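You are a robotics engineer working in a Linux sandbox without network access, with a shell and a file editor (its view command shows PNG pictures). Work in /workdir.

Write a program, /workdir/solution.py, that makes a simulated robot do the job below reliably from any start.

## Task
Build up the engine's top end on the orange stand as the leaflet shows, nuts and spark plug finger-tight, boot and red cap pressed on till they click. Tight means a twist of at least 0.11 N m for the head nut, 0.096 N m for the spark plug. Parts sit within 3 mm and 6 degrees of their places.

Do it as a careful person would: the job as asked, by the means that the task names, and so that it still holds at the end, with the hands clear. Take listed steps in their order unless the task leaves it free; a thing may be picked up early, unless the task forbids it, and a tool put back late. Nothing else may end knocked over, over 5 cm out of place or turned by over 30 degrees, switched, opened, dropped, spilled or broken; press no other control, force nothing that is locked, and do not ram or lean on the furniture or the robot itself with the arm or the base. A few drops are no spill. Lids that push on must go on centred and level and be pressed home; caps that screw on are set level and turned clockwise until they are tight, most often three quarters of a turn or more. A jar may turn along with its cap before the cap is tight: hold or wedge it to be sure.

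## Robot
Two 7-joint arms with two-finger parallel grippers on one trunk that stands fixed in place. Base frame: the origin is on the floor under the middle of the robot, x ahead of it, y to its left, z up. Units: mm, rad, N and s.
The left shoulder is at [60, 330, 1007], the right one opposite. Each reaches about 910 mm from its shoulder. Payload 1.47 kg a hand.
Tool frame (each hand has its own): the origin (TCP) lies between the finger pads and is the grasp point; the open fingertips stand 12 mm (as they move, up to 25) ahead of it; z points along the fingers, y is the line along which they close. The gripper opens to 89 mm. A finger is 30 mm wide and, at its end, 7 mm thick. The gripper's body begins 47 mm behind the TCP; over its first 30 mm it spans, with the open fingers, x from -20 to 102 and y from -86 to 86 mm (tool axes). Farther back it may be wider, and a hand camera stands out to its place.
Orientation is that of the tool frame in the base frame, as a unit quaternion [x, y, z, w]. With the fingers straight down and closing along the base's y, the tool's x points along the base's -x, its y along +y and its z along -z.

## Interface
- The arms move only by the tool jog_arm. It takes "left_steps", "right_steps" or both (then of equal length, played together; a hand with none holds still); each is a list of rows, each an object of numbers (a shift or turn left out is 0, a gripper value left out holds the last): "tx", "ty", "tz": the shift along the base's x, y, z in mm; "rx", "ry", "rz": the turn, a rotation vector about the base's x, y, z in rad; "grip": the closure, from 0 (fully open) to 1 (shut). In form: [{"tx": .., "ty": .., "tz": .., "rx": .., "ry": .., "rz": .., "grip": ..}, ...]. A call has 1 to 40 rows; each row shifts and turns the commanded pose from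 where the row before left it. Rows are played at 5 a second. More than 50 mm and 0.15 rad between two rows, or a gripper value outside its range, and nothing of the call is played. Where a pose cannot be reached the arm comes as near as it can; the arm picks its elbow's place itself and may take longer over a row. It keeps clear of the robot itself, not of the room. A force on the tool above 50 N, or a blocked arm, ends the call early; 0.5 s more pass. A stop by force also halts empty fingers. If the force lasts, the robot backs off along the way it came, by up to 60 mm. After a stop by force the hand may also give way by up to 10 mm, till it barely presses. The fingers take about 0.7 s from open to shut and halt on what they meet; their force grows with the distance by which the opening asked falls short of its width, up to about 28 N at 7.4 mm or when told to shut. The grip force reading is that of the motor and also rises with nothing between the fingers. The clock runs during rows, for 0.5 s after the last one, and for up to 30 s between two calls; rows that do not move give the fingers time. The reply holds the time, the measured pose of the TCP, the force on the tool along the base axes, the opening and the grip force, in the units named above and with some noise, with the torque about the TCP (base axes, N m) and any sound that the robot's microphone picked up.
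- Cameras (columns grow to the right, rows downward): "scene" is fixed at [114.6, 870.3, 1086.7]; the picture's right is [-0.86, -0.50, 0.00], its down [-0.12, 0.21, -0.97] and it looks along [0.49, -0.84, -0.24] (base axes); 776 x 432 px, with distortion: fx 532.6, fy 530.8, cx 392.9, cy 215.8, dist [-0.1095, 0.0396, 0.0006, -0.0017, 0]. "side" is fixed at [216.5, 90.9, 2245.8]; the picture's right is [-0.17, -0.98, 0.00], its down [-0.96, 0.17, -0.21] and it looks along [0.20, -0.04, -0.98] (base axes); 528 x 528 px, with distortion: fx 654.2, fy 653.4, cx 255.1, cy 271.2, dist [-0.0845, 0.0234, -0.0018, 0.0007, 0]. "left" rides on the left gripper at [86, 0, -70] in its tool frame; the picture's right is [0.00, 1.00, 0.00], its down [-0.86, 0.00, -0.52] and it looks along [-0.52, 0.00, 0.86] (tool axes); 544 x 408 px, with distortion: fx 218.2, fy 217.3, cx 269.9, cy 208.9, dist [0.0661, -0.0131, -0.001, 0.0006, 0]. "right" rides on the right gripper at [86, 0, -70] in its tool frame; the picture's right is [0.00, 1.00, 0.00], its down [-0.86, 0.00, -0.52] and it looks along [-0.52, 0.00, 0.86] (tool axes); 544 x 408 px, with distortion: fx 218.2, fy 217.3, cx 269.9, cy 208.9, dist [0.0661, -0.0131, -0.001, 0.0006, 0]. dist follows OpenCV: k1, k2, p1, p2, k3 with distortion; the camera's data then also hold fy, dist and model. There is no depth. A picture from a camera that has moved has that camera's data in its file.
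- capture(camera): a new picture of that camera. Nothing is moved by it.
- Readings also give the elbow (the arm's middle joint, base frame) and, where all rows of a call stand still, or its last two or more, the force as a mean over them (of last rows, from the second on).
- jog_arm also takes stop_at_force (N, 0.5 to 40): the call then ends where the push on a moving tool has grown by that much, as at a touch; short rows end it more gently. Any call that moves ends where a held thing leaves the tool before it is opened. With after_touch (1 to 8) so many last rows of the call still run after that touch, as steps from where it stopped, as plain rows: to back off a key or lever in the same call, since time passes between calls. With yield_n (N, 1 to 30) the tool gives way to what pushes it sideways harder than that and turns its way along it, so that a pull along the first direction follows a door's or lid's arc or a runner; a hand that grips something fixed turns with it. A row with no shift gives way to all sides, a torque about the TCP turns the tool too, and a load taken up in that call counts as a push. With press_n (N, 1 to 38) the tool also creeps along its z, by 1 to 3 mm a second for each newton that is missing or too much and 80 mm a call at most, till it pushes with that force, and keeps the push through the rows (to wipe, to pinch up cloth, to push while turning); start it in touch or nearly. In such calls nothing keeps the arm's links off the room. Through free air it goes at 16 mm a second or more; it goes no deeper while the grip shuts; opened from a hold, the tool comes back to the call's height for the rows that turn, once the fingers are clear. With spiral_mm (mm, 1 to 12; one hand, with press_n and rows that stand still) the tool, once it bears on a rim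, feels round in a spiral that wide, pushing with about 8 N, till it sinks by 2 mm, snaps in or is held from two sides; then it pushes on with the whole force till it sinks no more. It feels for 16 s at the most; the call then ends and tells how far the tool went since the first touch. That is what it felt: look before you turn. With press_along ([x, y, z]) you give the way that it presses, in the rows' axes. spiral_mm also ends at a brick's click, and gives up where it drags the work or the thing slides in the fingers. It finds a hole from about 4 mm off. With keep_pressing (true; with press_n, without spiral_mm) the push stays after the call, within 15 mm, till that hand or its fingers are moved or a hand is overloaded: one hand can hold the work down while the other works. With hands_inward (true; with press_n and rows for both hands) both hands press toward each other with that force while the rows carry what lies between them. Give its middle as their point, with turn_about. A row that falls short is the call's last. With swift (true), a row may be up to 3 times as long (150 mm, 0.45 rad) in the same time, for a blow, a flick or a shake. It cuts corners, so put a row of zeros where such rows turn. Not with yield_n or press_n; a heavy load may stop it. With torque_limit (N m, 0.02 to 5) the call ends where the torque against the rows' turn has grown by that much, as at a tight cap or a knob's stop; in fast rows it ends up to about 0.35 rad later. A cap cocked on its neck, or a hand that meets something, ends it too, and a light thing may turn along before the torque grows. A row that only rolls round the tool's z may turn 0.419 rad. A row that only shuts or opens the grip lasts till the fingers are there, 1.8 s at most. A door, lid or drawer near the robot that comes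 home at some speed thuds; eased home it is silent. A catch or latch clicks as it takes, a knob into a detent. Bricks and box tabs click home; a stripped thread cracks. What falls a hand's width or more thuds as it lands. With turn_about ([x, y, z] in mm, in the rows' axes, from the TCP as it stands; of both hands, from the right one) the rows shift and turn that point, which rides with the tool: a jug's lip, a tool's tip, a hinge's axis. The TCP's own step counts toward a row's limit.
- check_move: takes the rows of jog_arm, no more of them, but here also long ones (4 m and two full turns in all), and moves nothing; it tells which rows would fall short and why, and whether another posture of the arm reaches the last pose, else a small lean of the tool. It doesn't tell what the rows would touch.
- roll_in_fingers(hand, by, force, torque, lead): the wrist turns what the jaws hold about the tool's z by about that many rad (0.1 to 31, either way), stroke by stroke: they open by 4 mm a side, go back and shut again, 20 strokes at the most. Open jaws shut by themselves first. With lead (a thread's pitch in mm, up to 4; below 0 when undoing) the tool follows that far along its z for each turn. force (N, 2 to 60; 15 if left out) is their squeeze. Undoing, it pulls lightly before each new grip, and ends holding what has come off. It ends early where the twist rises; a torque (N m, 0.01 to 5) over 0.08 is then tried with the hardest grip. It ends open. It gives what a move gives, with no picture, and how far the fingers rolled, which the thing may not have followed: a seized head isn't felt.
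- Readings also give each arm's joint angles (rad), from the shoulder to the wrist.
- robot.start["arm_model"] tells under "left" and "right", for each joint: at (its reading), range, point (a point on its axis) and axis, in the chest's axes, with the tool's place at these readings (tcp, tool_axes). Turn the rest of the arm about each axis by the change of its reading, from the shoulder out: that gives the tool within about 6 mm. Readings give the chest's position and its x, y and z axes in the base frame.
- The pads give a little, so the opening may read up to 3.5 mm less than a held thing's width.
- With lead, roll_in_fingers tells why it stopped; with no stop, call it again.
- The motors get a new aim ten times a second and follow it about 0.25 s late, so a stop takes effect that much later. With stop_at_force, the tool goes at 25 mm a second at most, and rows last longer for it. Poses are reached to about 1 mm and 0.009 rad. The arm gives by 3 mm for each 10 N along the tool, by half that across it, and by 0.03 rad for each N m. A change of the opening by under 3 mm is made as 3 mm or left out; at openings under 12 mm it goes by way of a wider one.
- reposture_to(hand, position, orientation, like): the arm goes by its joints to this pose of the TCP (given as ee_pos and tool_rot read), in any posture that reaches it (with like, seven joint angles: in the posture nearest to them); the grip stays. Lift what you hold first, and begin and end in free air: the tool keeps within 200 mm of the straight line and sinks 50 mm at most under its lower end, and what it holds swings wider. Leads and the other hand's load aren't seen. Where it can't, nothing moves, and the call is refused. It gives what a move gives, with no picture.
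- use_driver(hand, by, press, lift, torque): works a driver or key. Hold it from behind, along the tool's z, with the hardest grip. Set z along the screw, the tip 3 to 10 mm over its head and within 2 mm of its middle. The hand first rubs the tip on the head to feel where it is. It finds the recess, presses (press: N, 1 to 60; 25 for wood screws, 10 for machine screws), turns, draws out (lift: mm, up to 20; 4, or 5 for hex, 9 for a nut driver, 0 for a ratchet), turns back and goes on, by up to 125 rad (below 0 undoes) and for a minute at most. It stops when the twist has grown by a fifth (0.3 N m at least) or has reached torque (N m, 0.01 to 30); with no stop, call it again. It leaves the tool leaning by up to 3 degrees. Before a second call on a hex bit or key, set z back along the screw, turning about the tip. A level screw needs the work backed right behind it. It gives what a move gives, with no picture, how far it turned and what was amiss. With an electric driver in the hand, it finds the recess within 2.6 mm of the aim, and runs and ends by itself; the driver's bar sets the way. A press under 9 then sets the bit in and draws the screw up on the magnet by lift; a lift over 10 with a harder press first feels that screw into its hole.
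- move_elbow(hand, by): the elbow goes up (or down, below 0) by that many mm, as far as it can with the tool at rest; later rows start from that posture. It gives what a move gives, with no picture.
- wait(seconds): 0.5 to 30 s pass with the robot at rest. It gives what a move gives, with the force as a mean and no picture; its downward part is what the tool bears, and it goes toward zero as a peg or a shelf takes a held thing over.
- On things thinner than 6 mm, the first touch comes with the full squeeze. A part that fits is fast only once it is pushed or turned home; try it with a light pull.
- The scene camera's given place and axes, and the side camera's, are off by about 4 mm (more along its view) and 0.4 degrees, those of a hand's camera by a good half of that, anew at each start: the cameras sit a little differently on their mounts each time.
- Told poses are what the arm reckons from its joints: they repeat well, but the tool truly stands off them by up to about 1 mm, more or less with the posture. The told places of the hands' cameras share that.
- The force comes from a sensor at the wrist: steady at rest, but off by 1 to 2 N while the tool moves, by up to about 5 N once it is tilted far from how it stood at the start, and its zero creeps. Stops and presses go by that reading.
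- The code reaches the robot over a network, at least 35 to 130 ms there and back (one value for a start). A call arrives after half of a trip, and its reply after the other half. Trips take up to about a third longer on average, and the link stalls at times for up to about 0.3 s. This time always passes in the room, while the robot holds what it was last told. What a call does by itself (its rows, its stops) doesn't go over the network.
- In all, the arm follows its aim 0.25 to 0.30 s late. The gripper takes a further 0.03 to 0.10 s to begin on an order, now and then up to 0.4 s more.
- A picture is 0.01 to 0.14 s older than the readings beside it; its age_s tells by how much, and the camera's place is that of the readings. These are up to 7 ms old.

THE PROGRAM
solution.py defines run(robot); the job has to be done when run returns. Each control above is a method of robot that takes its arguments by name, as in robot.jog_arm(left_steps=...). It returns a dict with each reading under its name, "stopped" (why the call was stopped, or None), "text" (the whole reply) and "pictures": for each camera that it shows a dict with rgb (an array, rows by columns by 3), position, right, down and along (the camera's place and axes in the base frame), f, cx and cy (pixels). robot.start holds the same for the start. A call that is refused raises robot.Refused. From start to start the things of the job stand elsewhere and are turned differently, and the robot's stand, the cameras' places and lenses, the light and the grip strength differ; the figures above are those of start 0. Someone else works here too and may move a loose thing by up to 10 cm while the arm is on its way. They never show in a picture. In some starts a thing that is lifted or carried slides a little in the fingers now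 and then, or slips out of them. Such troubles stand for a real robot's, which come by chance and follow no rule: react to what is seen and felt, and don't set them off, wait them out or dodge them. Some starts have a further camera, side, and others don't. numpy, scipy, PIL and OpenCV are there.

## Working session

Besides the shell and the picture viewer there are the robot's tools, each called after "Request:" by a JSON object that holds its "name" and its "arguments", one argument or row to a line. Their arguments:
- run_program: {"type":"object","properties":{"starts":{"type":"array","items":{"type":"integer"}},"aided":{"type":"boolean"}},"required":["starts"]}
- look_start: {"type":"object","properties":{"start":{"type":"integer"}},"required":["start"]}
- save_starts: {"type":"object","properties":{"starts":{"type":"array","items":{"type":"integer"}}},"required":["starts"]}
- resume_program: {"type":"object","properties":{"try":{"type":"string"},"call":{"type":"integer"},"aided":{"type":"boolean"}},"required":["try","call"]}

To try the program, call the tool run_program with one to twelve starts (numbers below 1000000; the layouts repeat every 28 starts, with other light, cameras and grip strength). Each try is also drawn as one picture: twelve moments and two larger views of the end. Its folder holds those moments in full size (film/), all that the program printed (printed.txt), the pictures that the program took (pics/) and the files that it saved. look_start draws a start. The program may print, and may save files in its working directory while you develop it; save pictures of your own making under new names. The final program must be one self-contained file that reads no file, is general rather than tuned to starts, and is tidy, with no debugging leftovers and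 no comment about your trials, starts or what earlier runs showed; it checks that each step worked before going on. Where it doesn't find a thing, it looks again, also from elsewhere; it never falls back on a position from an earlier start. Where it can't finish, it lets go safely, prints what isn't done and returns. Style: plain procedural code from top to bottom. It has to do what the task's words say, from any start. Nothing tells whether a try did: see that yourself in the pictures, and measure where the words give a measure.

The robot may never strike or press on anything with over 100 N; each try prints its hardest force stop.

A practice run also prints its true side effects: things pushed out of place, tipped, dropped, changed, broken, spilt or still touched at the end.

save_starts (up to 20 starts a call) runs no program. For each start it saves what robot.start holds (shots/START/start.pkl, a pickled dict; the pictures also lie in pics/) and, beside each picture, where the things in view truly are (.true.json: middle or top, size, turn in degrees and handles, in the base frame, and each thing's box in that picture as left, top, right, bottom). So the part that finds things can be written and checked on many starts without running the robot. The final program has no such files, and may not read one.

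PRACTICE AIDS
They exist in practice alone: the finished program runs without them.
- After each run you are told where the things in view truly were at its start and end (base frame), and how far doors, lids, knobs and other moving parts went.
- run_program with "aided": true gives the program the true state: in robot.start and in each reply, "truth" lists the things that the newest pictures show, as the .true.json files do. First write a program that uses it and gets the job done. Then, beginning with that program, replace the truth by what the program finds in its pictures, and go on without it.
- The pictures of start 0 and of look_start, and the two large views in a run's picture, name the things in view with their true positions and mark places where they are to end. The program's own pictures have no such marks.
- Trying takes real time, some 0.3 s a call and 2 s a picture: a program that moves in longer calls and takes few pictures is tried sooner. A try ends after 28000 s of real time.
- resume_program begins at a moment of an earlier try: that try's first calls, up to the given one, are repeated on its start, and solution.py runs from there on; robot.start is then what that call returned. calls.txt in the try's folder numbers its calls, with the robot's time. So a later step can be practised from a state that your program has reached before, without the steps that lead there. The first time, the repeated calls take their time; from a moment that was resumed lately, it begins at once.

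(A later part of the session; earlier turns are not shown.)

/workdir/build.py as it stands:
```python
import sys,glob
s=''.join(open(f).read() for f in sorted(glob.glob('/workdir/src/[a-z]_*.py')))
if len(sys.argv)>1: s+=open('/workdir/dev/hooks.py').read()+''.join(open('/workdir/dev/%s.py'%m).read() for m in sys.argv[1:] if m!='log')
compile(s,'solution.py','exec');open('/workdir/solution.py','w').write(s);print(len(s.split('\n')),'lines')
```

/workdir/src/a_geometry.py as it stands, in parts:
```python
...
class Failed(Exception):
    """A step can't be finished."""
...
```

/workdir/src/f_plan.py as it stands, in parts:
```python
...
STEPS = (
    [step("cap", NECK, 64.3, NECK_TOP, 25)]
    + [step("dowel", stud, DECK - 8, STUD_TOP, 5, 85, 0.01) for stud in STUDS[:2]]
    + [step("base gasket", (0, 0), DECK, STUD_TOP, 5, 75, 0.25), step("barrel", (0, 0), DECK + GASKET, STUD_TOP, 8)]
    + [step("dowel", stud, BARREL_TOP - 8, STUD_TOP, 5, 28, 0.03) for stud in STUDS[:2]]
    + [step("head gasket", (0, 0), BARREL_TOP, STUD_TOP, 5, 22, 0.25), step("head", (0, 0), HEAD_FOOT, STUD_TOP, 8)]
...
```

```bash
cd /workdir; cat src/i_steps.py; cat dev/hooks.py dev/survey.py; cat tmp/lib.py tmp/p1.py tmp/truth.py
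```

```text
# ---------------------------------------------------------------- handling the parts

def approach(job, plan, goal):
    """Brings the hand over a part, looking at it from nearer each time. Returns the plan as it then stands."""
    item, height = plan["item"], 60
    for _ in range(6):
        hand, pose, opening = plan["hand"], plan["pose"], plan["opening"]
        if height > 30:
            travel(job, hand, clear_over(job, hand, shifted(pose, UP * height), opening, 15), opening)
        else:
            above = shifted(pose, UP * height)
            move(job, hand, frame(np.r_[above[:2, 3], tool_pose(job, hand)[2, 3]], above[:3, :3]), 0.7)
            if feel_down(job, hand, tool_pose(job, hand)[2, 3] - above[2, 3], 5):
                move(job, hand, shifted(tool_pose(job, hand), UP * 20))
        look_again(job, hand, item)
        plan = best_plan(job, item, goal, [hand], pose) or best_plan(job, item, goal)
        if plan is None:
            raise Missed(f"the {item['kind']} can't be taken as it lies")
        near = (plan["hand"] == hand and apart(plan["pose"][:3, :3], pose[:3, :3]) < 18
                and np.linalg.norm((plan["pose"] - pose)[:2, 3]) < 16)
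        if near and height < 60:
            return plan
        height = 24 if near else 60
    raise Missed(f"the {item['kind']} can't be made out")


def pick(job, plan, goal):
    """Takes a part and lifts it."""
    plan = approach(job, plan, goal)
    hand, item, pose, width = plan["hand"], plan["item"], plan["pose"], plan["width"]
    way = unit(UP - pose[2, 1] * pose[:3, 1])
    if abs(opening_of(job, hand) - plan["opening"]) > 2:
        play(job, hand, [closure(plan["opening"])])
    settle(job, hand, shifted(pose, 22 * way))
    feel_down(job, hand, 22, 4, way)
    if (tool_pose(job, hand) - pose)[2, 3] > 2.5:
        move(job, hand, shifted(pose, 40 * way), 0.4)
        raise Missed(f"the fingers met something beside the {item['kind']}")
    asked = width - 7 if width > 80 else 0
    hold = np.linalg.inv(tool_pose(job, hand)) @ pose
    hold = frame(hold[:3, 3] * [1, 0, 1]) @ np.linalg.inv(pose) @ levelled(item)
    play(job, hand, [closure(asked)])
    if not max(asked + 2.5, width - 7) < opening_of(job, hand) < width + 3:
        play(job, hand, [closure(plan["opening"])] + [row(10 * way)] * 4)
        raise Missed(f"the fingers didn't get hold of the {item['kind']}")
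    job["parts"] = [other for other in job["parts"] if other is not item]
    job["load"] = dict(thing(item["kind"], hold), hand=hand, width=width, asked=asked, rested=item["pose"])
    play(job, hand, [row(8 * way)] * 2 + [row(15 * UP)] * 2)


def release_pose(job, goal):
    """The tool's best pose for bringing its load to one of the goal's targets."""
    load = job["load"]
    pose = best_release(job, free_space(job, everything(job)), load["hand"], np.linalg.inv(load["pose"])[None],
                        np.array([load["width"]]), np.zeros(1), goal)[2]
    if pose is None:
        raise Missed(f"the {load['kind']} can't be put down as it is held")
    return pose


def let_go(job, rise):
    """Opens the fingers a little and lifts them off the load. Returns where that was let go."""
    load, job["load"] = job["load"], None
    hand = load["hand"]
    pose = tool_pose(job, hand) @ load["pose"]
    count = int(rise // 12) + 1
    play(job, hand, [closure(load["width"] + 7), row(), row(4 * UP)] + [row(rise / count * UP)] * count)
    return pose


def lay_down(job):
    """Lays the load on a free place of a board."""
    load = job["load"]
    pose = release_pose(job, goal_aside(job, dict(load, pose=load["rested"])))
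    travel(job, load["hand"], shifted(pose, 25 * UP))
    feel_down(job, load["hand"], 26, 3)
    target = pose @ load["pose"]
    let_go(job, 35)
    job["parts"].append(dict(thing(load["kind"], target), views=[]))


def set_aside(job, item):
    """Moves a part to where it is out of the way and easy to take."""
    goal = goal_aside(job, item)
    plan = best_plan(job, item, goal)
    if plan is None:
        return False
    pick(job, plan, goal)
    lay_down(job)
    return True


def line_up(job, task):
    """Brings the load just over its place, by sight. Returns the tool's pose at the seat and where to let go."""
    load, over = job["load"], UP * (task["entry"] + 8)
    hand, pose = load["hand"], release_pose(job, goal_of(job, task))
    for _ in range(3):
        travel(job, hand, shifted(pose, over))
        view = look(job, hand)
        sight_load(job, view)
        if not sight_engine(job, [view], task["seat"][:3, 3] + UP * task["entry"]):
            raise Missed("the engine isn't where it was seen")
        poses = alike(task["kind"], job["engine"]["pose"] @ task["seat"], 1) @ np.linalg.inv(load["pose"])
        before, pose = pose, poses[apart(poses[:, :3, :3], pose[:3, :3]).argmin()]
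        if np.linalg.norm((pose - before)[:3, 3]) < 5 and apart(pose[:3, :3], before[:3, :3]) < 4:
            break
    settle(job, hand, shifted(pose, over - 2 * UP))
    room = headroom(free_space(job, everything(job)), pose[None], min(load["width"] + 6, OPEN), load["width"])[0][0]
    return pose, float(np.clip(-room, 0, task["drop"]))


def feel_round(job, hand, press):
    """Feels for the hole under the load and pushes it in. Returns the reply."""
    return call(job, "jog_arm", **{hand + "_steps": [row()] * 3}, press_n=press, spiral_mm=3, press_along=[0, 0, -1])


def lower(job, task, seat_z, drop):
    """Lowers the load toward its seat, feeling round where it bears on a rim. Tells whether it got there."""
    hand, kind = job["load"]["hand"], task["kind"]
    loose = kind in ("dowel", "washer") or drop > 9
    level = seat_z + (drop if loose else min(drop, 3.5))
    last = np.inf
    for _ in range(8):
        height = tool_pose(job, hand)[2, 3]
        touched = feel_down(job, hand, height - (level if loose else seat_z - 3), 2 if kind == "washer" else 4)
        height = tool_pose(job, hand)[2, 3]
        if task["press"] > 20 and touched:
            if "snap" in feel_round(job, hand, task["press"])["text"]:
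                return True
        elif height < level + 2:
            return True
        elif not task["press"]:
            return False
        elif last - height < 1.5:
            in_hole = feel_round(job, hand, task["press"])["stopped"]
            sunk = height - tool_pose(job, hand)[2, 3]
            if tool_pose(job, hand)[2, 3] < level + (4 if in_hole and sunk < 1 else 2):
                return True
            if sunk < 1:
                return False
        if task["press"] > 20 and touched and height - tool_pose(job, hand)[2, 3] < 1:
            return tool_pose(job, hand)[2, 3] < level + 2
        last = height
    return False


def put(job, task):
    """Brings the load into its place on the engine and lets go of it."""
    hand = job["load"]["hand"]
    for _ in range(3):
        pose, drop = line_up(job, task)
        if lower(job, task, pose[2, 3], drop):
            let_go(job, min(pose[2, 3] + task["entry"] + 35 - tool_pose(job, hand)[2, 3], 70))
            return hand
        now = tool_pose(job, hand)
        move(job, hand, shifted(now, UP * (pose[2, 3] + task["entry"] + 8 - now[2, 3])), 0.3)
    raise Missed(f"the {task['kind']} doesn't go into its place")


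def check_seat(job, hand, task, seat):
    """Looks whether a part sits at a seat (a pose in the engine's frame); else it is a loose part again."""
    kind, views, found = task["kind"], [], None
    for offset in (None, (-45, 0, 310), (0, 60, 310)):
        place = job["engine"]["pose"][:3, 3]
        views.append(look(job, hand) if offset is None else view_of(job, look_down(job, hand, place + offset)))
        sight_engine(job, views[-1:])
        target = job["engine"]["pose"] @ seat
        found = seen_at(job, kind, target, views)
        if found and np.linalg.norm((found["pose"] - target)[:3, 3]) < 3 and found["pose"][2, 2] > 0.994:
            return
    if found:
        job["parts"].append(found)
    raise Missed(f"the {kind} isn't seen in its place")


def screw_down(job, task):
    """Turns a nut or the plug clockwise with the fingers, stroke by stroke, until it is tight."""
    hand, opening = job["turner"], 23 if task["kind"] == "nut" else 27
    sign, shoulder = (1 if hand == "left" else -1), job["shoulders"][hand]
    tips = job["bench"] + HEAD_FOOT + HEAD + 4.2
    above = carry(job["engine"]["pose"] @ task["seat"], UP * (2 * MODELS[task["kind"]]["middle"][2] + 6))
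    rotation = turn("z", bearing(above - shoulder) + 40) @ DOWN
    travel(job, hand, frame(above + UP * fingertip(opening), rotation), opening)
    check_seat(job, hand, task, task["seat"])
    above[:2] = (job["engine"]["pose"] @ task["seat"])[:2, 3]
    hover = frame(above + UP * fingertip(opening), rotation)
    if np.linalg.norm((hover - tool_pose(job, hand))[:3, 3]) > 8:
        travel(job, hand, hover, opening)
    settle(job, hand, hover)
    feel_down(job, hand, above[2] - tips, 4)
    twisted = 0.0
    for _ in range(12 if tool_pose(job, hand)[2, 3] < tips + fingertip(opening) + 4 else 0):
        back = 2.65 - sign * job["now"][hand + "_joint angles"][6]
        count = int(abs(back) // 0.415) + 1
        play(job, hand, [closure(opening)] + [row(spin=UP * back / count)] * count + [row(), closure(0)])
        if opening_of(job, hand) < 9:
            break
        if play(job, hand, [row(spin=UP * -0.415)] * 13, torque_limit=0.12):
            play(job, hand, [row(spin=UP * -0.05)] * 3)
            twisted = job["now"][hand + "_moment"][2]
            if twisted > 0.15:
                break
    count = int((above[2] - tips) // 10) + 1
    play(job, hand, [closure(opening), row()] + [row(10 * UP)] * count)
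    if twisted <= 0.15:
        raise Failed(f"the {task['kind']} doesn't get tight")
    check_seat(job, hand, task, task["tight"])


def choose(job, task):
    """The plan for the easiest of the parts that a step could use, or None."""
    goal, plans = goal_of(job, task), []
    for item in sorted((item for item in job["parts"] if item["kind"] == task["kind"]), key=lambda item: -item["score"]):
        plans += [plan for plan in [best_plan(job, item, goal)] if plan]
        if plans and plans[-1]["cost"] < 3:
            break
    return min(plans, key=lambda plan: plan["cost"], default=None)


def make_room(job, task):
    """Lays aside a part that can't be fitted as it lies, or else a neighbour that is in the fingers' way."""
    stuck = [item for item in job["parts"] if item["kind"] == task["kind"]]
    beside = [other for item in stuck for other in neighbours(job["parts"], middle_of(item), 75)
              if is_round(other["kind"]) and other["kind"] != "washer"]
    if not any(set_aside(job, item) for item in (stuck if is_round(task["kind"]) else []) + beside):
        raise Missed(f"the {task['kind']} can't be taken as it lies")


def do_step(job, task):
    """Fits one part, trying again where a try goes wrong."""
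    for _ in range(8):
        try:
            if job["load"]:
                lay_down(job)
            if not any(item["kind"] == task["kind"] for item in job["parts"]):
                search(job)
            if not any(item["kind"] == task["kind"] for item in job["parts"]):
                raise Failed(f"no {task['kind']} can be found")
            plan = choose(job, task)
            if plan is None:
                make_room(job, task)
                continue
            pick(job, plan, goal_of(job, task))
            hand = put(job, task)
            if task["kind"] in ("nut", "plug"):
                screw_down(job, task)
            else:
                check_seat(job, hand, task, task["seat"])
            job["engine"]["model"] = with_part(job["engine"]["model"], task["kind"], task["tight"])
            return
        except Missed as reason:
            print(f"{reason}; trying again")
    raise Failed(f"the {task['kind']} couldn't be fitted")


def slide_stand(job, shift):
    """Draws the stand nearer by the engine's piston."""
    engine, options = job["engine"], []
    for hand, angle, (lean, z) in itertools.product(HANDS, range(0, 360, 90), ((0, 118), (10, 120), (20, 130))):
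        pose = engine["pose"] @ frame(UP * z, turn("z", angle) @ turn("y", -lean) @ DOWN)
        options.append((awkwardness(job, hand, pose[None], 198 - z)[0] + lean / 15, hand, pose, 198 - z))
    _, hand, pose, over = min(options, key=lambda option: option[0])
    travel(job, hand, shifted(pose, UP * over), 62)
    before = engine["pose"]
    sight_engine(job, [look(job, hand)], (0, 0, 117))
    pose = engine["pose"] @ np.linalg.inv(before) @ pose
    settle(job, hand, shifted(pose, UP * over))
    feel_down(job, hand, over, 6)
    play(job, hand, [closure(0)])
    start = tool_pose(job, hand)
    if start[2, 3] < pose[2, 3] + 6 and 42 < opening_of(job, hand) < 52:
        move(job, hand, shifted(start, shift + 4 * unit(shift)), 0.2)
        engine["pose"] = shifted(engine["pose"], (tool_pose(job, hand) - start)[:3, 3] * LEVEL)
        move(job, hand, shifted(tool_pose(job, hand), -3 * unit(shift)))
    play(job, hand, [closure(62), row()] + [row(UP * over / 6)] * 6)
    sight_engine(job, [look(job, hand)])


def bring_in_reach(job):
    """Makes sure that one hand can stand straight over every stud, as it must to turn the nuts."""
    for _ in range(6):
        job["turner"], shift = best_slide(job)
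        if np.linalg.norm(shift) < 8:
            return
        way = swept_plate(job["engine"], shift)
        in_way = [item for item in job["parts"] if highest_within(free_space(job, [item]), way) > job["bench"] + 1]
        try:
            if not in_way:
                slide_stand(job, shift)
            elif not set_aside(job, in_way[0]):
                return
        except Missed as reason:
            print(f"{reason}; trying again")


def finish(job):
    """Lays down what is still held and takes both hands clear."""
    try:
        if job["load"]:
            lay_down(job)
        for hand in HANDS:
            park(job, hand)
    except (Missed, job["robot"].Refused) as reason:
        print(f"the hands can't be taken clear: {reason}")


def run(robot):
    chest = np.array(robot.start["chest position"], float)
    job = {"robot": robot, "now": dict(robot.start), "load": None, "cameras": {}, "to do": list(STEPS),
           "shoulders": {"left": chest + (60, 330, 0), "right": chest + (60, -330, 0)},
           "banned": {hand: [] for hand in HANDS}, "mistakes": [],
           "bench": chest[2] - 267, "low": np.array([0.0, -700.0]), "high": np.array([1000.0, 700.0]),
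           "engine": None, "boards": [], "clutter": [], "parts": []}
    try:
        survey(job)
        bring_in_reach(job)
        while job["to do"]:
            do_step(job, job["to do"][0])
            print(f"fitted: {job['to do'].pop(0)['kind']}")
    except (Failed, Missed, robot.Refused) as reason:
        print(f"stopped: {reason}")
        print("not done: " + ", ".join(task["kind"] for task in job["to do"]))
    finish(job)

# ======== DEV ========
import pickle as _pk, time as _time, traceback as _tb
np.set_printoptions(precision=1, suppress=True, linewidth=220)
_LOG = open('log.txt', 'a', buffering=1); _S = {'n': 0, 'depth': 0, 'looks': 0, 'truth': {}, 'T0': _time.time()}
_NAMES = {'barrel': 'cylinder barrel', 'head': 'cylinder head', 'nut': 'head nut', 'washer': 'copper washer', 'dowel': 'hollow dowel', 'plug': 'spark plug', 'boot': 'plug boot', 'cap': 'filler cap', 'engine': 'crankcase'}
def _log(*a): print(' ' * _S['depth'], *a, file=_LOG)
_print = print
def print(*a, **k):
    if not k: _print('##', *a, file=_LOG)
    if k or not a[0].startswith('fitted'): _print(*a, **k)
def _slim(x):
    if isinstance(x, dict): return {k: _slim(v) for k, v in x.items() if k not in ('robot', 'pictures', 'views', 'arm_model', 'shades')} if 'solids' not in x else x
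    if isinstance(x, list): return [_slim(v) for v in x]
    return x
def _true(kind, place):
    c = [t for t in _S['truth'].get('now', []) if t['name'] == _NAMES.get(kind, kind)]
    if not c: return ''
    t = min(c, key=lambda t: np.linalg.norm(t['centre'] - place)); return 'T%s y%d t%d' % (np.array(t['centre']), t['yaw'], t['tilt'])
def _pose(p): return '%s az%.1f tilt%.1f' % (p[:3, 3], bearing(p[:3, 2] if abs(p[2, 2]) < .8 else p[:3, 0]), np.degrees(np.arccos(np.clip(p[2, 2], -1, 1))))
_call = call
def call(job, control, **a):
    r = _call(job, control, **a); _S['job'] = job
    if 'truth' in r: _S['truth']['now'] = r['truth']
    h = a.get('hand') or a.get('camera') or ('left' if 'left_steps' in a else 'right'); n = job['now']
    if control != 'capture':
        x = ' | '.join(l for l in r['text'].split('\n') if not l.startswith(('left_', 'right_', 'time', 'chest', 'left joints', 'right joints', 'truth'))).split('; the commanded')[0]
        p = tool_pose(job, h)
        _log('.%.0f %s %s%d' % (n['time'], h[0], control[0], len(a.get(h + '_steps', ''))), p[:3, 3], 'ln%.0f tw%.0f' % (np.degrees(np.arccos(np.clip(-p[2, 2], -1, 1))), twist(job['shoulders'][h], p)), 'F', n[h + '_ft_force'], 'Mz', n[h + '_moment'][2], 'op', n[h + '_opening'], 'J', np.array(n[h + '_joint angles'][4:]), x.replace('the force on the tool changed by as much as was asked', 'FORCE')[:200])
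    return r
_snapshot = snapshot
def snapshot(job, hand):
    s = _snapshot(job, hand); _S['looks'] += 1
    st = _tb.extract_stack(); why = [f.name for f in st if f.name in ('sweep', 'find_stand', 'look_again', 'line_up', 'check_seat', 'slide_stand', 'screw_down')]
    pic = dict(s['picture'], rgb=cv2.imencode('.png', s['picture']['rgb'])[1])
    _pk.dump(dict(shot=dict(s, picture=pic), job=_slim(job), why=why, truth=_S['truth'].get('now'), item=_slim(_S.get('item'))), open('look%03d.pkl' % _S['looks'], 'wb'))
    _log('look', _S['looks'], why[-1:])
    return s
def _wrap(name, before=None, after=None):
    f = globals()[name]
    def g(*a, **k):
        if before: before(*a, **k)
        _S['depth'] += 1
        try: r = f(*a, **k)
        finally: _S['depth'] -= 1
        if after: after(r, *a, **k)
        return r
    globals()[name] = g
_fit = fit
def fit(*a, **k):
    r = _fit(*a, **k); _S.setdefault('fits', []).append(r); del _S['fits'][:-4]; return r
def _parts(job):
    for it in job['parts']: _log('  ', it['kind'], '%.2f' % it['score'], middle_of(it), _pose(it['pose']).split('] ')[1])
_wrap('survey', None, lambda r, job: (_log('SURVEY', _pose(job['engine']['pose']), job['now']['time']), _parts(job), _pk.dump(_slim(job), open('world.pkl', 'wb'))))
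_wrap('search', lambda job, v=(): _log('search', {k: lacking(job, k) for k in WANTED if lacking(job, k)}))
_wrap('do_step', lambda job, t: (_log('STEP', len(STEPS) - len(job['to do']), t['kind'], 't', job['now']['time'], 'real %.0f' % (_time.time() - _S['T0'])), _pk.dump(_slim(job), open('step%02d.pkl' % (len(STEPS) - len(job['to do'])), 'wb'))))
_wrap('look_again', lambda job, h, it: (_S.update(item=it), _S.update(was=middle_of(it))), lambda r, job, h, it: _log('again', it['kind'], '%.2f' % it['score'], middle_of(it), _pose(it['pose']).split('] ')[1], 'd', middle_of(it) - _S['was'], _true(it['kind'], middle_of(it))))
_wrap('best_plan', None, lambda r, job, it, *a: _log('plan', it['kind'], r and '%s c%.1f %s op%.0f w%.0f' % (r['hand'], r['cost'], r['pose'][:3, 3], r['opening'], r['width'])))
_wrap('sight_load', lambda job, v: _S.update(was=job['load']['pose']), lambda r, job, v: _log('load %.2f>%.2f' % (_S['fits'][-2][1], _S['fits'][-1][1]), 'd', carry(_S['fits'][-1][0], job['load']['model']['middle']) - carry(_S['was'], job['load']['model']['middle']), 'a%.1f' % apart(_S['fits'][-1][0][:3, :3], _S['was'][:3, :3]), 'taken' * (job['load']['pose'] is not _S['was']), carry(tool_pose(job, job['load']['hand']) @ job['load']['pose'], job['load']['model']['middle']), _true(job['load']['kind'], tool_pose(job, job['load']['hand'])[:3, 3])))
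_wrap('sight_engine', None, lambda r, job, *a: _log('engine %.2f' % _S['fits'][-1][1], _pose(job['engine']['pose']), 'raw', _pose(_S['fits'][-1][0])))
_wrap('seen_at', None, lambda r, job, k, seat, v: _log('seen', k, ['%.2f/%.2f' % f[1:] for f in _S['fits'][-2:]], r and ((r['pose'] - seat)[:3, 3], _pose(r['pose']).split('] ')[1]), _true(k, seat[:3, 3])))
_wrap('lower', lambda job, t, z, d: _log('lower to %.1f drop %.1f' % (z, d)), lambda r, *a: _log('lowered', r))
_wrap('falls_short', None, lambda r, job, h, p: r and _log('SHORT', job['robot'].check_move(**{h + '_steps': rows_along(p, 3.0)[:40]})['text'][:230], _pose(p[-1])))
for _n in ('untangle', 'set_aside', 'slide_stand', 'screw_down', 'lay_down'): _wrap(_n, lambda *a, _n=_n: _log(_n.upper()))
def bring_in_reach(job): raise Failed('survey only')
def finish(job): pass
import sys,glob,json,pickle,time
sys.path.insert(0,'/workdir/tmp')
for _f in sorted(glob.glob('/workdir/src/[a-z]_*.py')): exec(compile(open(_f).read(),_f,'exec'))
import geo,truth as TR
np.set_printoptions(precision=2,suppress=True,linewidth=200)
def toolpose(st,h): return frame(st[h+'_ee_pos'],Rotation.from_quat(st[h+'_tool_rot']).as_matrix())
def survey_views(s,pat='runs/012_start%d/pics/0*%s.png'):
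    st=geo.start(s);V=[]
    for h in HANDS:
        P=[geo.load(f) for f in sorted(glob.glob('/workdir/'+pat%(s,h)))]
        told=np.linalg.inv(toolpose(st,h))@told_eye(st['pictures'][h])
        m=true_mount(P,told,88.8);cast=np.median([colour_cast(p['rgb']) for p in P[1:]],0)
        for p in P[1:]:
            tool=told_eye(p)@np.linalg.inv(told)
            v=make_view(p,tool@m,cast,[thing('hand',tool,model(finger_solids(88.8)))]);v['rgb']=p['rgb'];v['fix']=np.linalg.inv(told)@m;V.append(v)
    return V
def draw(view,items,scale=1,box=None,others=()):
    im=view['rgb'][:,:,::-1];o=np.zeros(2)
    if box is not None:
        c,r=box;im=cv2.getRectSubPix(np.ascontiguousarray(im),(2*r+1,2*r+1),(float(c[0]),float(c[1])));o=np.array(c)-r
    im=cv2.resize(im,None,fx=scale,fy=scale,interpolation=cv2.INTER_CUBIC);im=(255*(im/255.)**.8).astype(np.uint8)
    for it in items:
        if not it['model']['edges']: 
            for b in it['model']['solids']: cv2.polylines(im,[cv2.convexHull(((pixels(view,carry(it['pose'],b['corners']))-o+.5)*scale-.5).round().astype(np.int32))],True,(255,255,0),1)
            continue
        p=edge_points(view,it['model'],it['pose'],others)[0]
        for u in (pixels(view,carry(it['pose'],p))-o+.5)*scale-.5: cv2.circle(im,tuple(u.round().astype(int).tolist()),1 if scale>2.5 else 0,(255,0,255),-1)
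    return im
def closeup(view,it,half,out=260,others=()):
    m=middle_of(it);r=int(half*218/np.linalg.norm(m-view['eye'][:3,3]))
    im=draw(view,[it],out/(2*r+1),(pixels(view,m[None])[0],r),others);return cv2.resize(im,(out,out))
def sheet(ims,cols,f='/workdir/tmp/a.png'):
    ims=list(ims)
    while len(ims)%cols: ims.append(ims[0]*0)
    cv2.imwrite(f,np.vstack([np.hstack(ims[i:i+cols]) for i in range(0,len(ims),cols)]))
NAMES={'barrel':'cylinder barrel','head':'cylinder head','base gasket':'base gasket','head gasket':'head gasket','nut':'head nut','washer':'copper washer','dowel':'hollow dowel','plug':'spark plug','boot':'plug boot','cap':'filler cap'}
def views_from(s,files):
    st=geo.start(s%28 if s<28 else s%28);M={};V=[]
    for h in HANDS:
        P=[geo.load(f) for f in sorted(glob.glob('/workdir/runs/012_start%d/pics/0*%s.png'%(s,h)))]
        told=np.linalg.inv(toolpose(st,h))@told_eye(st['pictures'][h]);M[h]=told,true_mount(P,told,88.8),np.median([colour_cast(p['rgb']) for p in P[1:]],0)
    for f in files:
        p=geo.load(f);told,m,cast=M['left' if 'left' in f.split('/')[-1] else 'right'];tool=told_eye(p)@np.linalg.inv(told)
        v=make_view(p,tool@m,cast,[thing('hand',tool,model(finger_solids(88.8)))]);v['rgb']=p['rgb'];v['f']=f;V.append(v)
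    return V
def loadlook(f):
    d=pickle.load(open(f,'rb'));d['shot']['picture']['rgb']=cv2.imdecode(d['shot']['picture']['rgb'],1);return d
def lookview(d,job=None):
    v=view_of(job or d['job'],d['shot']);v['rgb']=d['shot']['picture']['rgb'];return v
def relink(job):
    for k in job['parts']: k['model']=MODELS[k['kind']];k['views']=[]
    return job
def worldof(s):
    f=[f for f in sorted(glob.glob('/workdir/runs/0*_start*/world.pkl')) if int(f.split('start')[1].split('/')[0])%28==s][-1]
    return relink(pickle.load(open(f,'rb'))),f[:-9]
def compare(s,job):
    T=TR.things(s);e,a=TR.engine(s);p=job['engine']['pose'];L=['%d E%s a%.1f'%(s,(p[:3,3]-np.r_[e,740]).round(1),wrapped(bearing(p[:3,0])-np.degrees(a)))]
    for it in job['parts']:
        k=it['kind'];m=middle_of(it)+(it['pose'][:3,0]*6 if k=='barrel' else 0);c=[t for t in T if t['name']==NAMES.get(k,k)];t=min(c,key=lambda t:np.linalg.norm(t['centre']-m)) if c else None
        tilt=np.degrees(np.arccos(it['pose'][2,2]));x=''
        if t and np.linalg.norm(m-t['centre'])<15:
            d=m-t['centre'];da=wrapped(bearing(it['pose'][:3,2])-t['yaw']+90) if k=='nut' else wrapped(bearing(it['pose'][:3,0])-t['yaw'])
            da={'barrel':da,'nut':da,'head':wrapped(2*da)/2}.get(k,wrapped(4*da)/4 if 'gask' in k else 0)
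            if np.abs(d).max()>2.5: x+=' d%s'%d.round()
            if abs(tilt-t['tilt'])>6: x+=' t%d/%d'%(tilt,t['tilt'])
            if abs(da)>5: x+=' a%d'%da
        elif k in('dowel','washer','barrel','head','base gasket','head gasket'): x+=' FALSE%s'%m.round()
        elif k in('plug','boot','nut') and abs(tilt-90)>12: x+=' t%d'%tilt
        if x or it['score']<.4: L.append('%s %d%s'%(k,100*it['score'],x))
    L+=['%s%s'%(c['kind'],(c['model']['corners'].min(0)[:2]-e).round()) for c in job['clutter'] if c['kind']=='leaflet']+['boards %d'%len(job['boards'])]+['LACK '+k for k in WANTED if lacking(job,k)]
    print(' | '.join(L))
from lib import *
SH={'left':np.array([60,330,1007.]),'right':np.array([60,-330,1007.])}
def desc(plan,job):
    if plan is None: return 'NONE'
    p,r,sh=plan['pose'],plan['release'],SH[plan['hand']]
    ln=lambda p:np.degrees(np.arccos(-p[2,2]))*np.sign(p[2,0]+1e-9)
    return '%s c%.1f ln%d/%d tw%d/%d'%(plan['hand'][0],plan['cost'],round(ln(p)),round(ln(r)),twist(sh,p),twist(sh,r))
def world(s):
    W,known=pickle.load(open(f'/workdir/tmp/w{s}.pkl','rb'))
    for k in known[1:]: k['model']=MODELS[k['kind']]
    return dict(W,parts=known[1:],shoulders=SH,banned={'left':[],'right':[]},load=None,now={h+k:v for h in HANDS for k,v in (('_ee_pos',[500,0,950]),('_tool_rot',[1,0,0,0]),('_opening',89))})
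def sim(s,job):
    t0=time.time();h,shift=best_slide(job);job['engine']=dict(job['engine'],pose=shifted(job['engine']['pose'],shift));out=[f'{s} slide {h} {shift} {time.time()-t0:.1f}s']
    for task in STEPS:
        t0=time.time();plans=[best_plan(job,it,goal_of(job,task)) for it in job['parts'] if it['kind']==task['kind']];ok=[p for p in plans if p]
        plan=min(ok,key=lambda p:p['cost'],default=None)
        d=''
        if plan:
            d=' d%.0f'%max(0,-headroom(free_space(job,everything(job,plan['item'])),plan['release'][None],min(plan['width']+6,89),plan['width'])[0][0])
            job['parts']=[i for i in job['parts'] if i is not plan['item']]
        out.append('%s %s%s %d/%d'%(task['kind'],desc(plan,job),d,len(ok),len(plans))+(' %.0fs'%(time.time()-t0) if time.time()-t0>4 else ''))
        job['engine']=dict(job['engine'],model=with_part(job['engine']['model'],task['kind'],task['tight']))
    print(' | '.join(out),flush=True)
if __name__=='__main__':
    for s in map(int,sys.argv[1:]): sim(s,world(s))
import json,glob,numpy as np
def things(s,extra=True):
    seen=[]
    for f in sorted(glob.glob(f'/workdir/shots/{s%28}/pics/*.true.json')):
        for t in json.load(open(f))['things']:
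            if not any(u['name']==t['name'] and np.linalg.norm(np.subtract(u['centre'],t['centre']))<3 for u in seen): seen.append(t)
    return seen
def engine(s):
    t=[t for t in things(s) if t['name']=='crankcase'][0];a=np.radians(t['yaw'])
    return np.array(t['centre'][:2])+15.2*np.array([-np.sin(a),np.cos(a)]),a
```

```bash
cd /workdir; cat > dev/upto.py <<'EOF'
_do = do_step
def do_step(job, task):
    if len(STEPS) - len(job['to do']) >= UPTO: raise Failed('partial test')
    _do(job, task)
def finish(job): pass
EOF
echo "UPTO=5" > dev/n.py; python build.py upto n
```

```text
1815 lines
```

Request:
{"name": "run_program", "arguments": {
  "starts": [0,2,4,6],
  "aided": true
}}

```text
start 0: the program ran to its end; ended at 249 s after 165 calls; force stops 0; side effects: none; picture: runs/016_start0/film.png
truly, at the start (base frame, mm): crankcase middle [663.0, -11.0, 823.0], turned -84.0 degrees; base gasket middle [715.0, 317.0, 758.0], turned -90.0 degrees; cylinder barrel middle [712.0, 166.0, 779.0], turned -90.0 degrees; hollow dowel middle [787.0, 122.0, 757.0], turned -152.0 degrees; hollow dowel middle [490.0, 400.0, 748.0], turned 176.0 degrees; hollow dowel middle [542.0, 400.0, 748.0], turned 127.0 degrees; hollow dowel middle [515.0, 86.0, 748.0], turned 27.0 degrees; head gasket middle [759.0, -412.0, 752.0], turned -36.0 degrees; cylinder head middle [709.0, -203.0, 762.0], turned -87.0 degrees; copper washer middle [600.0, -180.0, 758.0], turned -87.0 degrees; copper washer middle [604.0, -239.0, 758.0], turned -87.0 degrees; copper washer middle [607.0, -299.0, 758.0], turned -87.0 degrees; copper washer middle [611.0, -359.0, 758.0], turned -87.0 degrees; head nut middle [489.0, -161.0, 755.0], turned 118.0 degrees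; head nut middle [653.0, -388.0, 755.0], turned 55.0 degrees; head nut middle [502.0, -272.0, 755.0], turned 45.0 degrees
truly, at the end (base frame, mm): crankcase middle [619.0, -35.0, 823.0], turned -84.0 degrees; base gasket middle [715.0, 317.0, 758.0], turned -90.0 degrees; cylinder barrel middle [712.0, 166.0, 779.0], turned -90.0 degrees; hollow dowel middle [787.0, 122.0, 757.0], turned -152.0 degrees; hollow dowel middle [605.0, -68.0, 816.0], turned 158.0 degrees; hollow dowel middle [472.0, -61.0, 746.0], turned -99.0 degrees; hollow dowel middle [615.0, -95.0, 758.0], turned 25.0 degrees; head gasket middle [759.0, -412.0, 752.0], turned -36.0 degrees; cylinder head middle [709.0, -203.0, 762.0], turned -87.0 degrees; copper washer middle [600.0, -180.0, 758.0], turned -87.0 degrees; copper washer middle [604.0, -239.0, 758.0], turned -87.0 degrees; copper washer middle [607.0, -299.0, 758.0], turned -87.0 degrees; head nut middle [489.0, -161.0, 755.0], turned 118.0 degrees; head nut middle [653.0, -388.0, 755.0], turned 55.0 degrees; head nut middle [502.0, -272.0, 755.0], turned 45.0 degrees; head nut middle [712.0, -272.0, 755.0], turned -8.0 degrees
the dowel isn't seen in its place; trying again
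the dowel isn't seen in its place; trying again
the dowel can't be taken as it lies; trying again
the dowel can't be taken as it lies; trying again
the dowel can't be taken as it lies; trying again
the dowel can't be taken as it lies; trying again
the dowel can't be taken as it lies; trying again
the dowel can't be taken as it lies; trying again
the dowel can't be taken as it lies; trying again
the dowel can't be taken as it lies; trying again
the dowel can't be taken as it lies; trying again
stopped: the dowel couldn't be fitted
not done: dowel, base gasket, barrel, dowel, dowel, head gasket, head, washer, washer, washer, washer, nut, nut, nut, nut, plug, boot

start 2: the program ran to its end; ended at 295 s after 195 calls; force stops 0; side effects: none; picture: runs/016_start2/film.png
truly, at the start (base frame, mm): crankcase middle [672.0, 81.0, 823.0], turned -79.0 degrees; base gasket middle [665.0, 417.0, 758.0], turned -90.0 degrees; cylinder barrel middle [632.0, 254.0, 779.0], turned -5.0 degrees; hollow dowel middle [515.0, 489.0, 757.0], turned 26.0 degrees; hollow dowel middle [482.0, 489.0, 757.0], turned -50.0 degrees; hollow dowel middle [496.0, 245.0, 757.0], turned 155.0 degrees; hollow dowel middle [456.0, 237.0, 757.0], turned 16.0 degrees; head gasket middle [626.0, -314.0, 754.0], turned 85.0 degrees; cylinder head middle [639.0, -115.0, 762.0], turned -90.0 degrees; copper washer middle [532.0, -84.0, 758.0], turned -90.0 degrees; copper washer middle [532.0, -144.0, 758.0], turned -90.0 degrees; copper washer middle [531.0, -204.0, 758.0], turned -90.0 degrees; copper washer middle [531.0, -264.0, 758.0], turned -90.0 degrees; head nut middle [445.0, 110.0, 746.0], turned -177.0 degrees; head nut middle [466.0, -328.0, 755.0], turned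 -88.0 degrees; head nut middle [492.0, -257.0, 755.0], turned 36.0 degrees
truly, at the end (base frame, mm): crankcase middle [644.0, 89.0, 823.0], turned -76.0 degrees; base gasket middle [659.0, 92.0, 817.0], turned -76.0 degrees; cylinder barrel middle [660.0, 86.0, 847.0], turned -77.0 degrees; hollow dowel middle [683.0, 131.0, 816.0], turned 47.0 degrees; hollow dowel middle [482.0, 489.0, 757.0], turned -50.0 degrees; hollow dowel middle [456.0, 237.0, 757.0], turned 16.0 degrees; head gasket middle [626.0, -314.0, 754.0], turned 85.0 degrees; cylinder head middle [639.0, -115.0, 762.0], turned -90.0 degrees; copper washer middle [532.0, -84.0, 758.0], turned -90.0 degrees; copper washer middle [532.0, -144.0, 758.0], turned -90.0 degrees; copper washer middle [531.0, -204.0, 758.0], turned -90.0 degrees; copper washer middle [531.0, -264.0, 758.0], turned -90.0 degrees; head nut middle [445.0, 110.0, 746.0], turned -177.0 degrees; head nut middle [466.0, -328.0, 755.0], turned -88.0 degrees; head nut middle [492.0, -257.0, 755.0], turned 36.0 degrees; head nut middle [431.0, -248.0, 755.0], turned -14.0 degrees
the cap can't be put down as it is held; trying again
stopped: partial test
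not done: dowel, dowel, head gasket, head, washer, washer, washer, washer, nut, nut, nut, nut, plug, boot

start 4: the program ran to its end; ended at 226 s after 158 calls; force stops 0; side effects: none; picture: runs/016_start4/film.png
truly, at the start (base frame, mm): crankcase middle [563.0, 126.0, 823.0], turned -180.0 degrees; base gasket middle [615.0, 467.0, 758.0], turned -90.0 degrees; cylinder barrel middle [646.0, 285.0, 779.0], turned -154.0 degrees; hollow dowel middle [553.0, 467.0, 757.0], turned -98.0 degrees; hollow dowel middle [492.0, 549.0, 748.0], turned 116.0 degrees; hollow dowel middle [521.0, 296.0, 757.0], turned -128.0 degrees; hollow dowel middle [460.0, 298.0, 757.0], turned -177.0 degrees; head gasket middle [655.0, -192.0, 753.0], turned -115.0 degrees; cylinder head middle [593.0, -73.0, 762.0], turned -90.0 degrees; copper washer middle [486.0, -42.0, 758.0], turned -90.0 degrees; copper washer middle [486.0, -102.0, 758.0], turned -90.0 degrees; copper washer middle [486.0, -162.0, 758.0], turned -90.0 degrees; copper washer middle [485.0, -222.0, 758.0], turned -90.0 degrees; head nut middle [416.0, 44.0, 746.0], turned -54.0 degrees; head nut middle [470.0, -269.0, 755.0], turned 33.0 degrees; head nut middle [423.0, -119.0, 755.0], turned -86.0 degrees
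truly, at the end (base frame, mm): crankcase middle [563.0, 125.0, 823.0], turned -180.0 degrees; base gasket middle [562.0, 111.0, 817.0], turned -90.0 degrees; cylinder barrel middle [557.0, 110.0, 847.0], turned -179.0 degrees; hollow dowel middle [553.0, 467.0, 757.0], turned -98.0 degrees; hollow dowel middle [492.0, 549.0, 748.0], turned 116.0 degrees; hollow dowel middle [595.0, 79.0, 816.0], turned -133.0 degrees; hollow dowel middle [531.0, 142.0, 816.0], turned 169.0 degrees; head gasket middle [655.0, -192.0, 753.0], turned -115.0 degrees; cylinder head middle [593.0, -73.0, 762.0], turned -90.0 degrees; copper washer middle [486.0, -42.0, 758.0], turned -90.0 degrees; copper washer middle [486.0, -102.0, 758.0], turned -90.0 degrees; copper washer middle [486.0, -162.0, 758.0], turned -90.0 degrees; copper washer middle [485.0, -222.0, 758.0], turned -90.0 degrees; head nut middle [416.0, 44.0, 746.0], turned -54.0 degrees; head nut middle [470.0, -269.0, 755.0], turned 33.0 degrees; head nut middle [423.0, -119.0, 755.0], turned -86.0 degrees
stopped: partial test
not done: dowel, dowel, head gasket, head, washer, washer, washer, washer, nut, nut, nut, nut, plug, boot

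start 6: the program ran to its end; ended at 281 s after 195 calls; force stops 0; side effects: none; picture: runs/016_start6/film.png
truly, at the start (base frame, mm): crankcase middle [597.0, 112.0, 823.0], turned -88.0 degrees; base gasket middle [531.0, 510.0, 755.0], turned -173.0 degrees; cylinder barrel middle [581.0, 371.0, 779.0], turned -60.0 degrees; hollow dowel middle [587.0, 254.0, 748.0], turned 85.0 degrees; hollow dowel middle [429.0, 471.0, 757.0], turned 146.0 degrees; hollow dowel middle [390.0, 523.0, 757.0], turned 0.0 degrees; hollow dowel middle [406.0, 271.0, 757.0], turned 14.0 degrees; head gasket middle [581.0, -275.0, 752.0], turned -42.0 degrees; cylinder head middle [595.0, -99.0, 762.0], turned 27.0 degrees; copper washer middle [505.0, -32.0, 758.0], turned -90.0 degrees; copper washer middle [505.0, -92.0, 758.0], turned -90.0 degrees; copper washer middle [505.0, -152.0, 758.0], turned -90.0 degrees; copper washer middle [505.0, -212.0, 758.0], turned -90.0 degrees; head nut middle [389.0, 129.0, 746.0], turned 73.0 degrees; head nut middle [378.0, -43.0, 746.0], turned -21.0 degrees; head nut middle [415.0, -257.0, 755.0], turned 107.0 degrees
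truly, at the end (base frame, mm): crankcase middle [597.0, 113.0, 823.0], turned -88.0 degrees; base gasket middle [611.0, 113.0, 817.0], turned -179.0 degrees; cylinder barrel middle [612.0, 108.0, 847.0], turned -88.0 degrees; hollow dowel middle [587.0, 254.0, 748.0], turned 85.0 degrees; hollow dowel middle [390.0, 523.0, 757.0], turned 0.0 degrees; head gasket middle [581.0, -275.0, 752.0], turned -42.0 degrees; cylinder head middle [595.0, -99.0, 762.0], turned 27.0 degrees; copper washer middle [505.0, -32.0, 758.0], turned -90.0 degrees; copper washer middle [505.0, -92.0, 758.0], turned -90.0 degrees; copper washer middle [505.0, -152.0, 758.0], turned -90.0 degrees; copper washer middle [505.0, -212.0, 758.0], turned -90.0 degrees; head nut middle [389.0, 129.0, 746.0], turned 73.0 degrees; head nut middle [378.0, -43.0, 746.0], turned -21.0 degrees; head nut middle [415.0, -257.0, 755.0], turned 107.0 degrees; head nut middle [450.0, -85.0, 755.0], turned 14.0 degrees; spark plug middle [453.0, 552.0, 757.0], turned -116.0 degrees
the base gasket isn't seen in its place; trying again
stopped: partial test
not done: dowel, dowel, head gasket, head, washer, washer, washer, washer, nut, nut, nut, nut, plug, boot
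```

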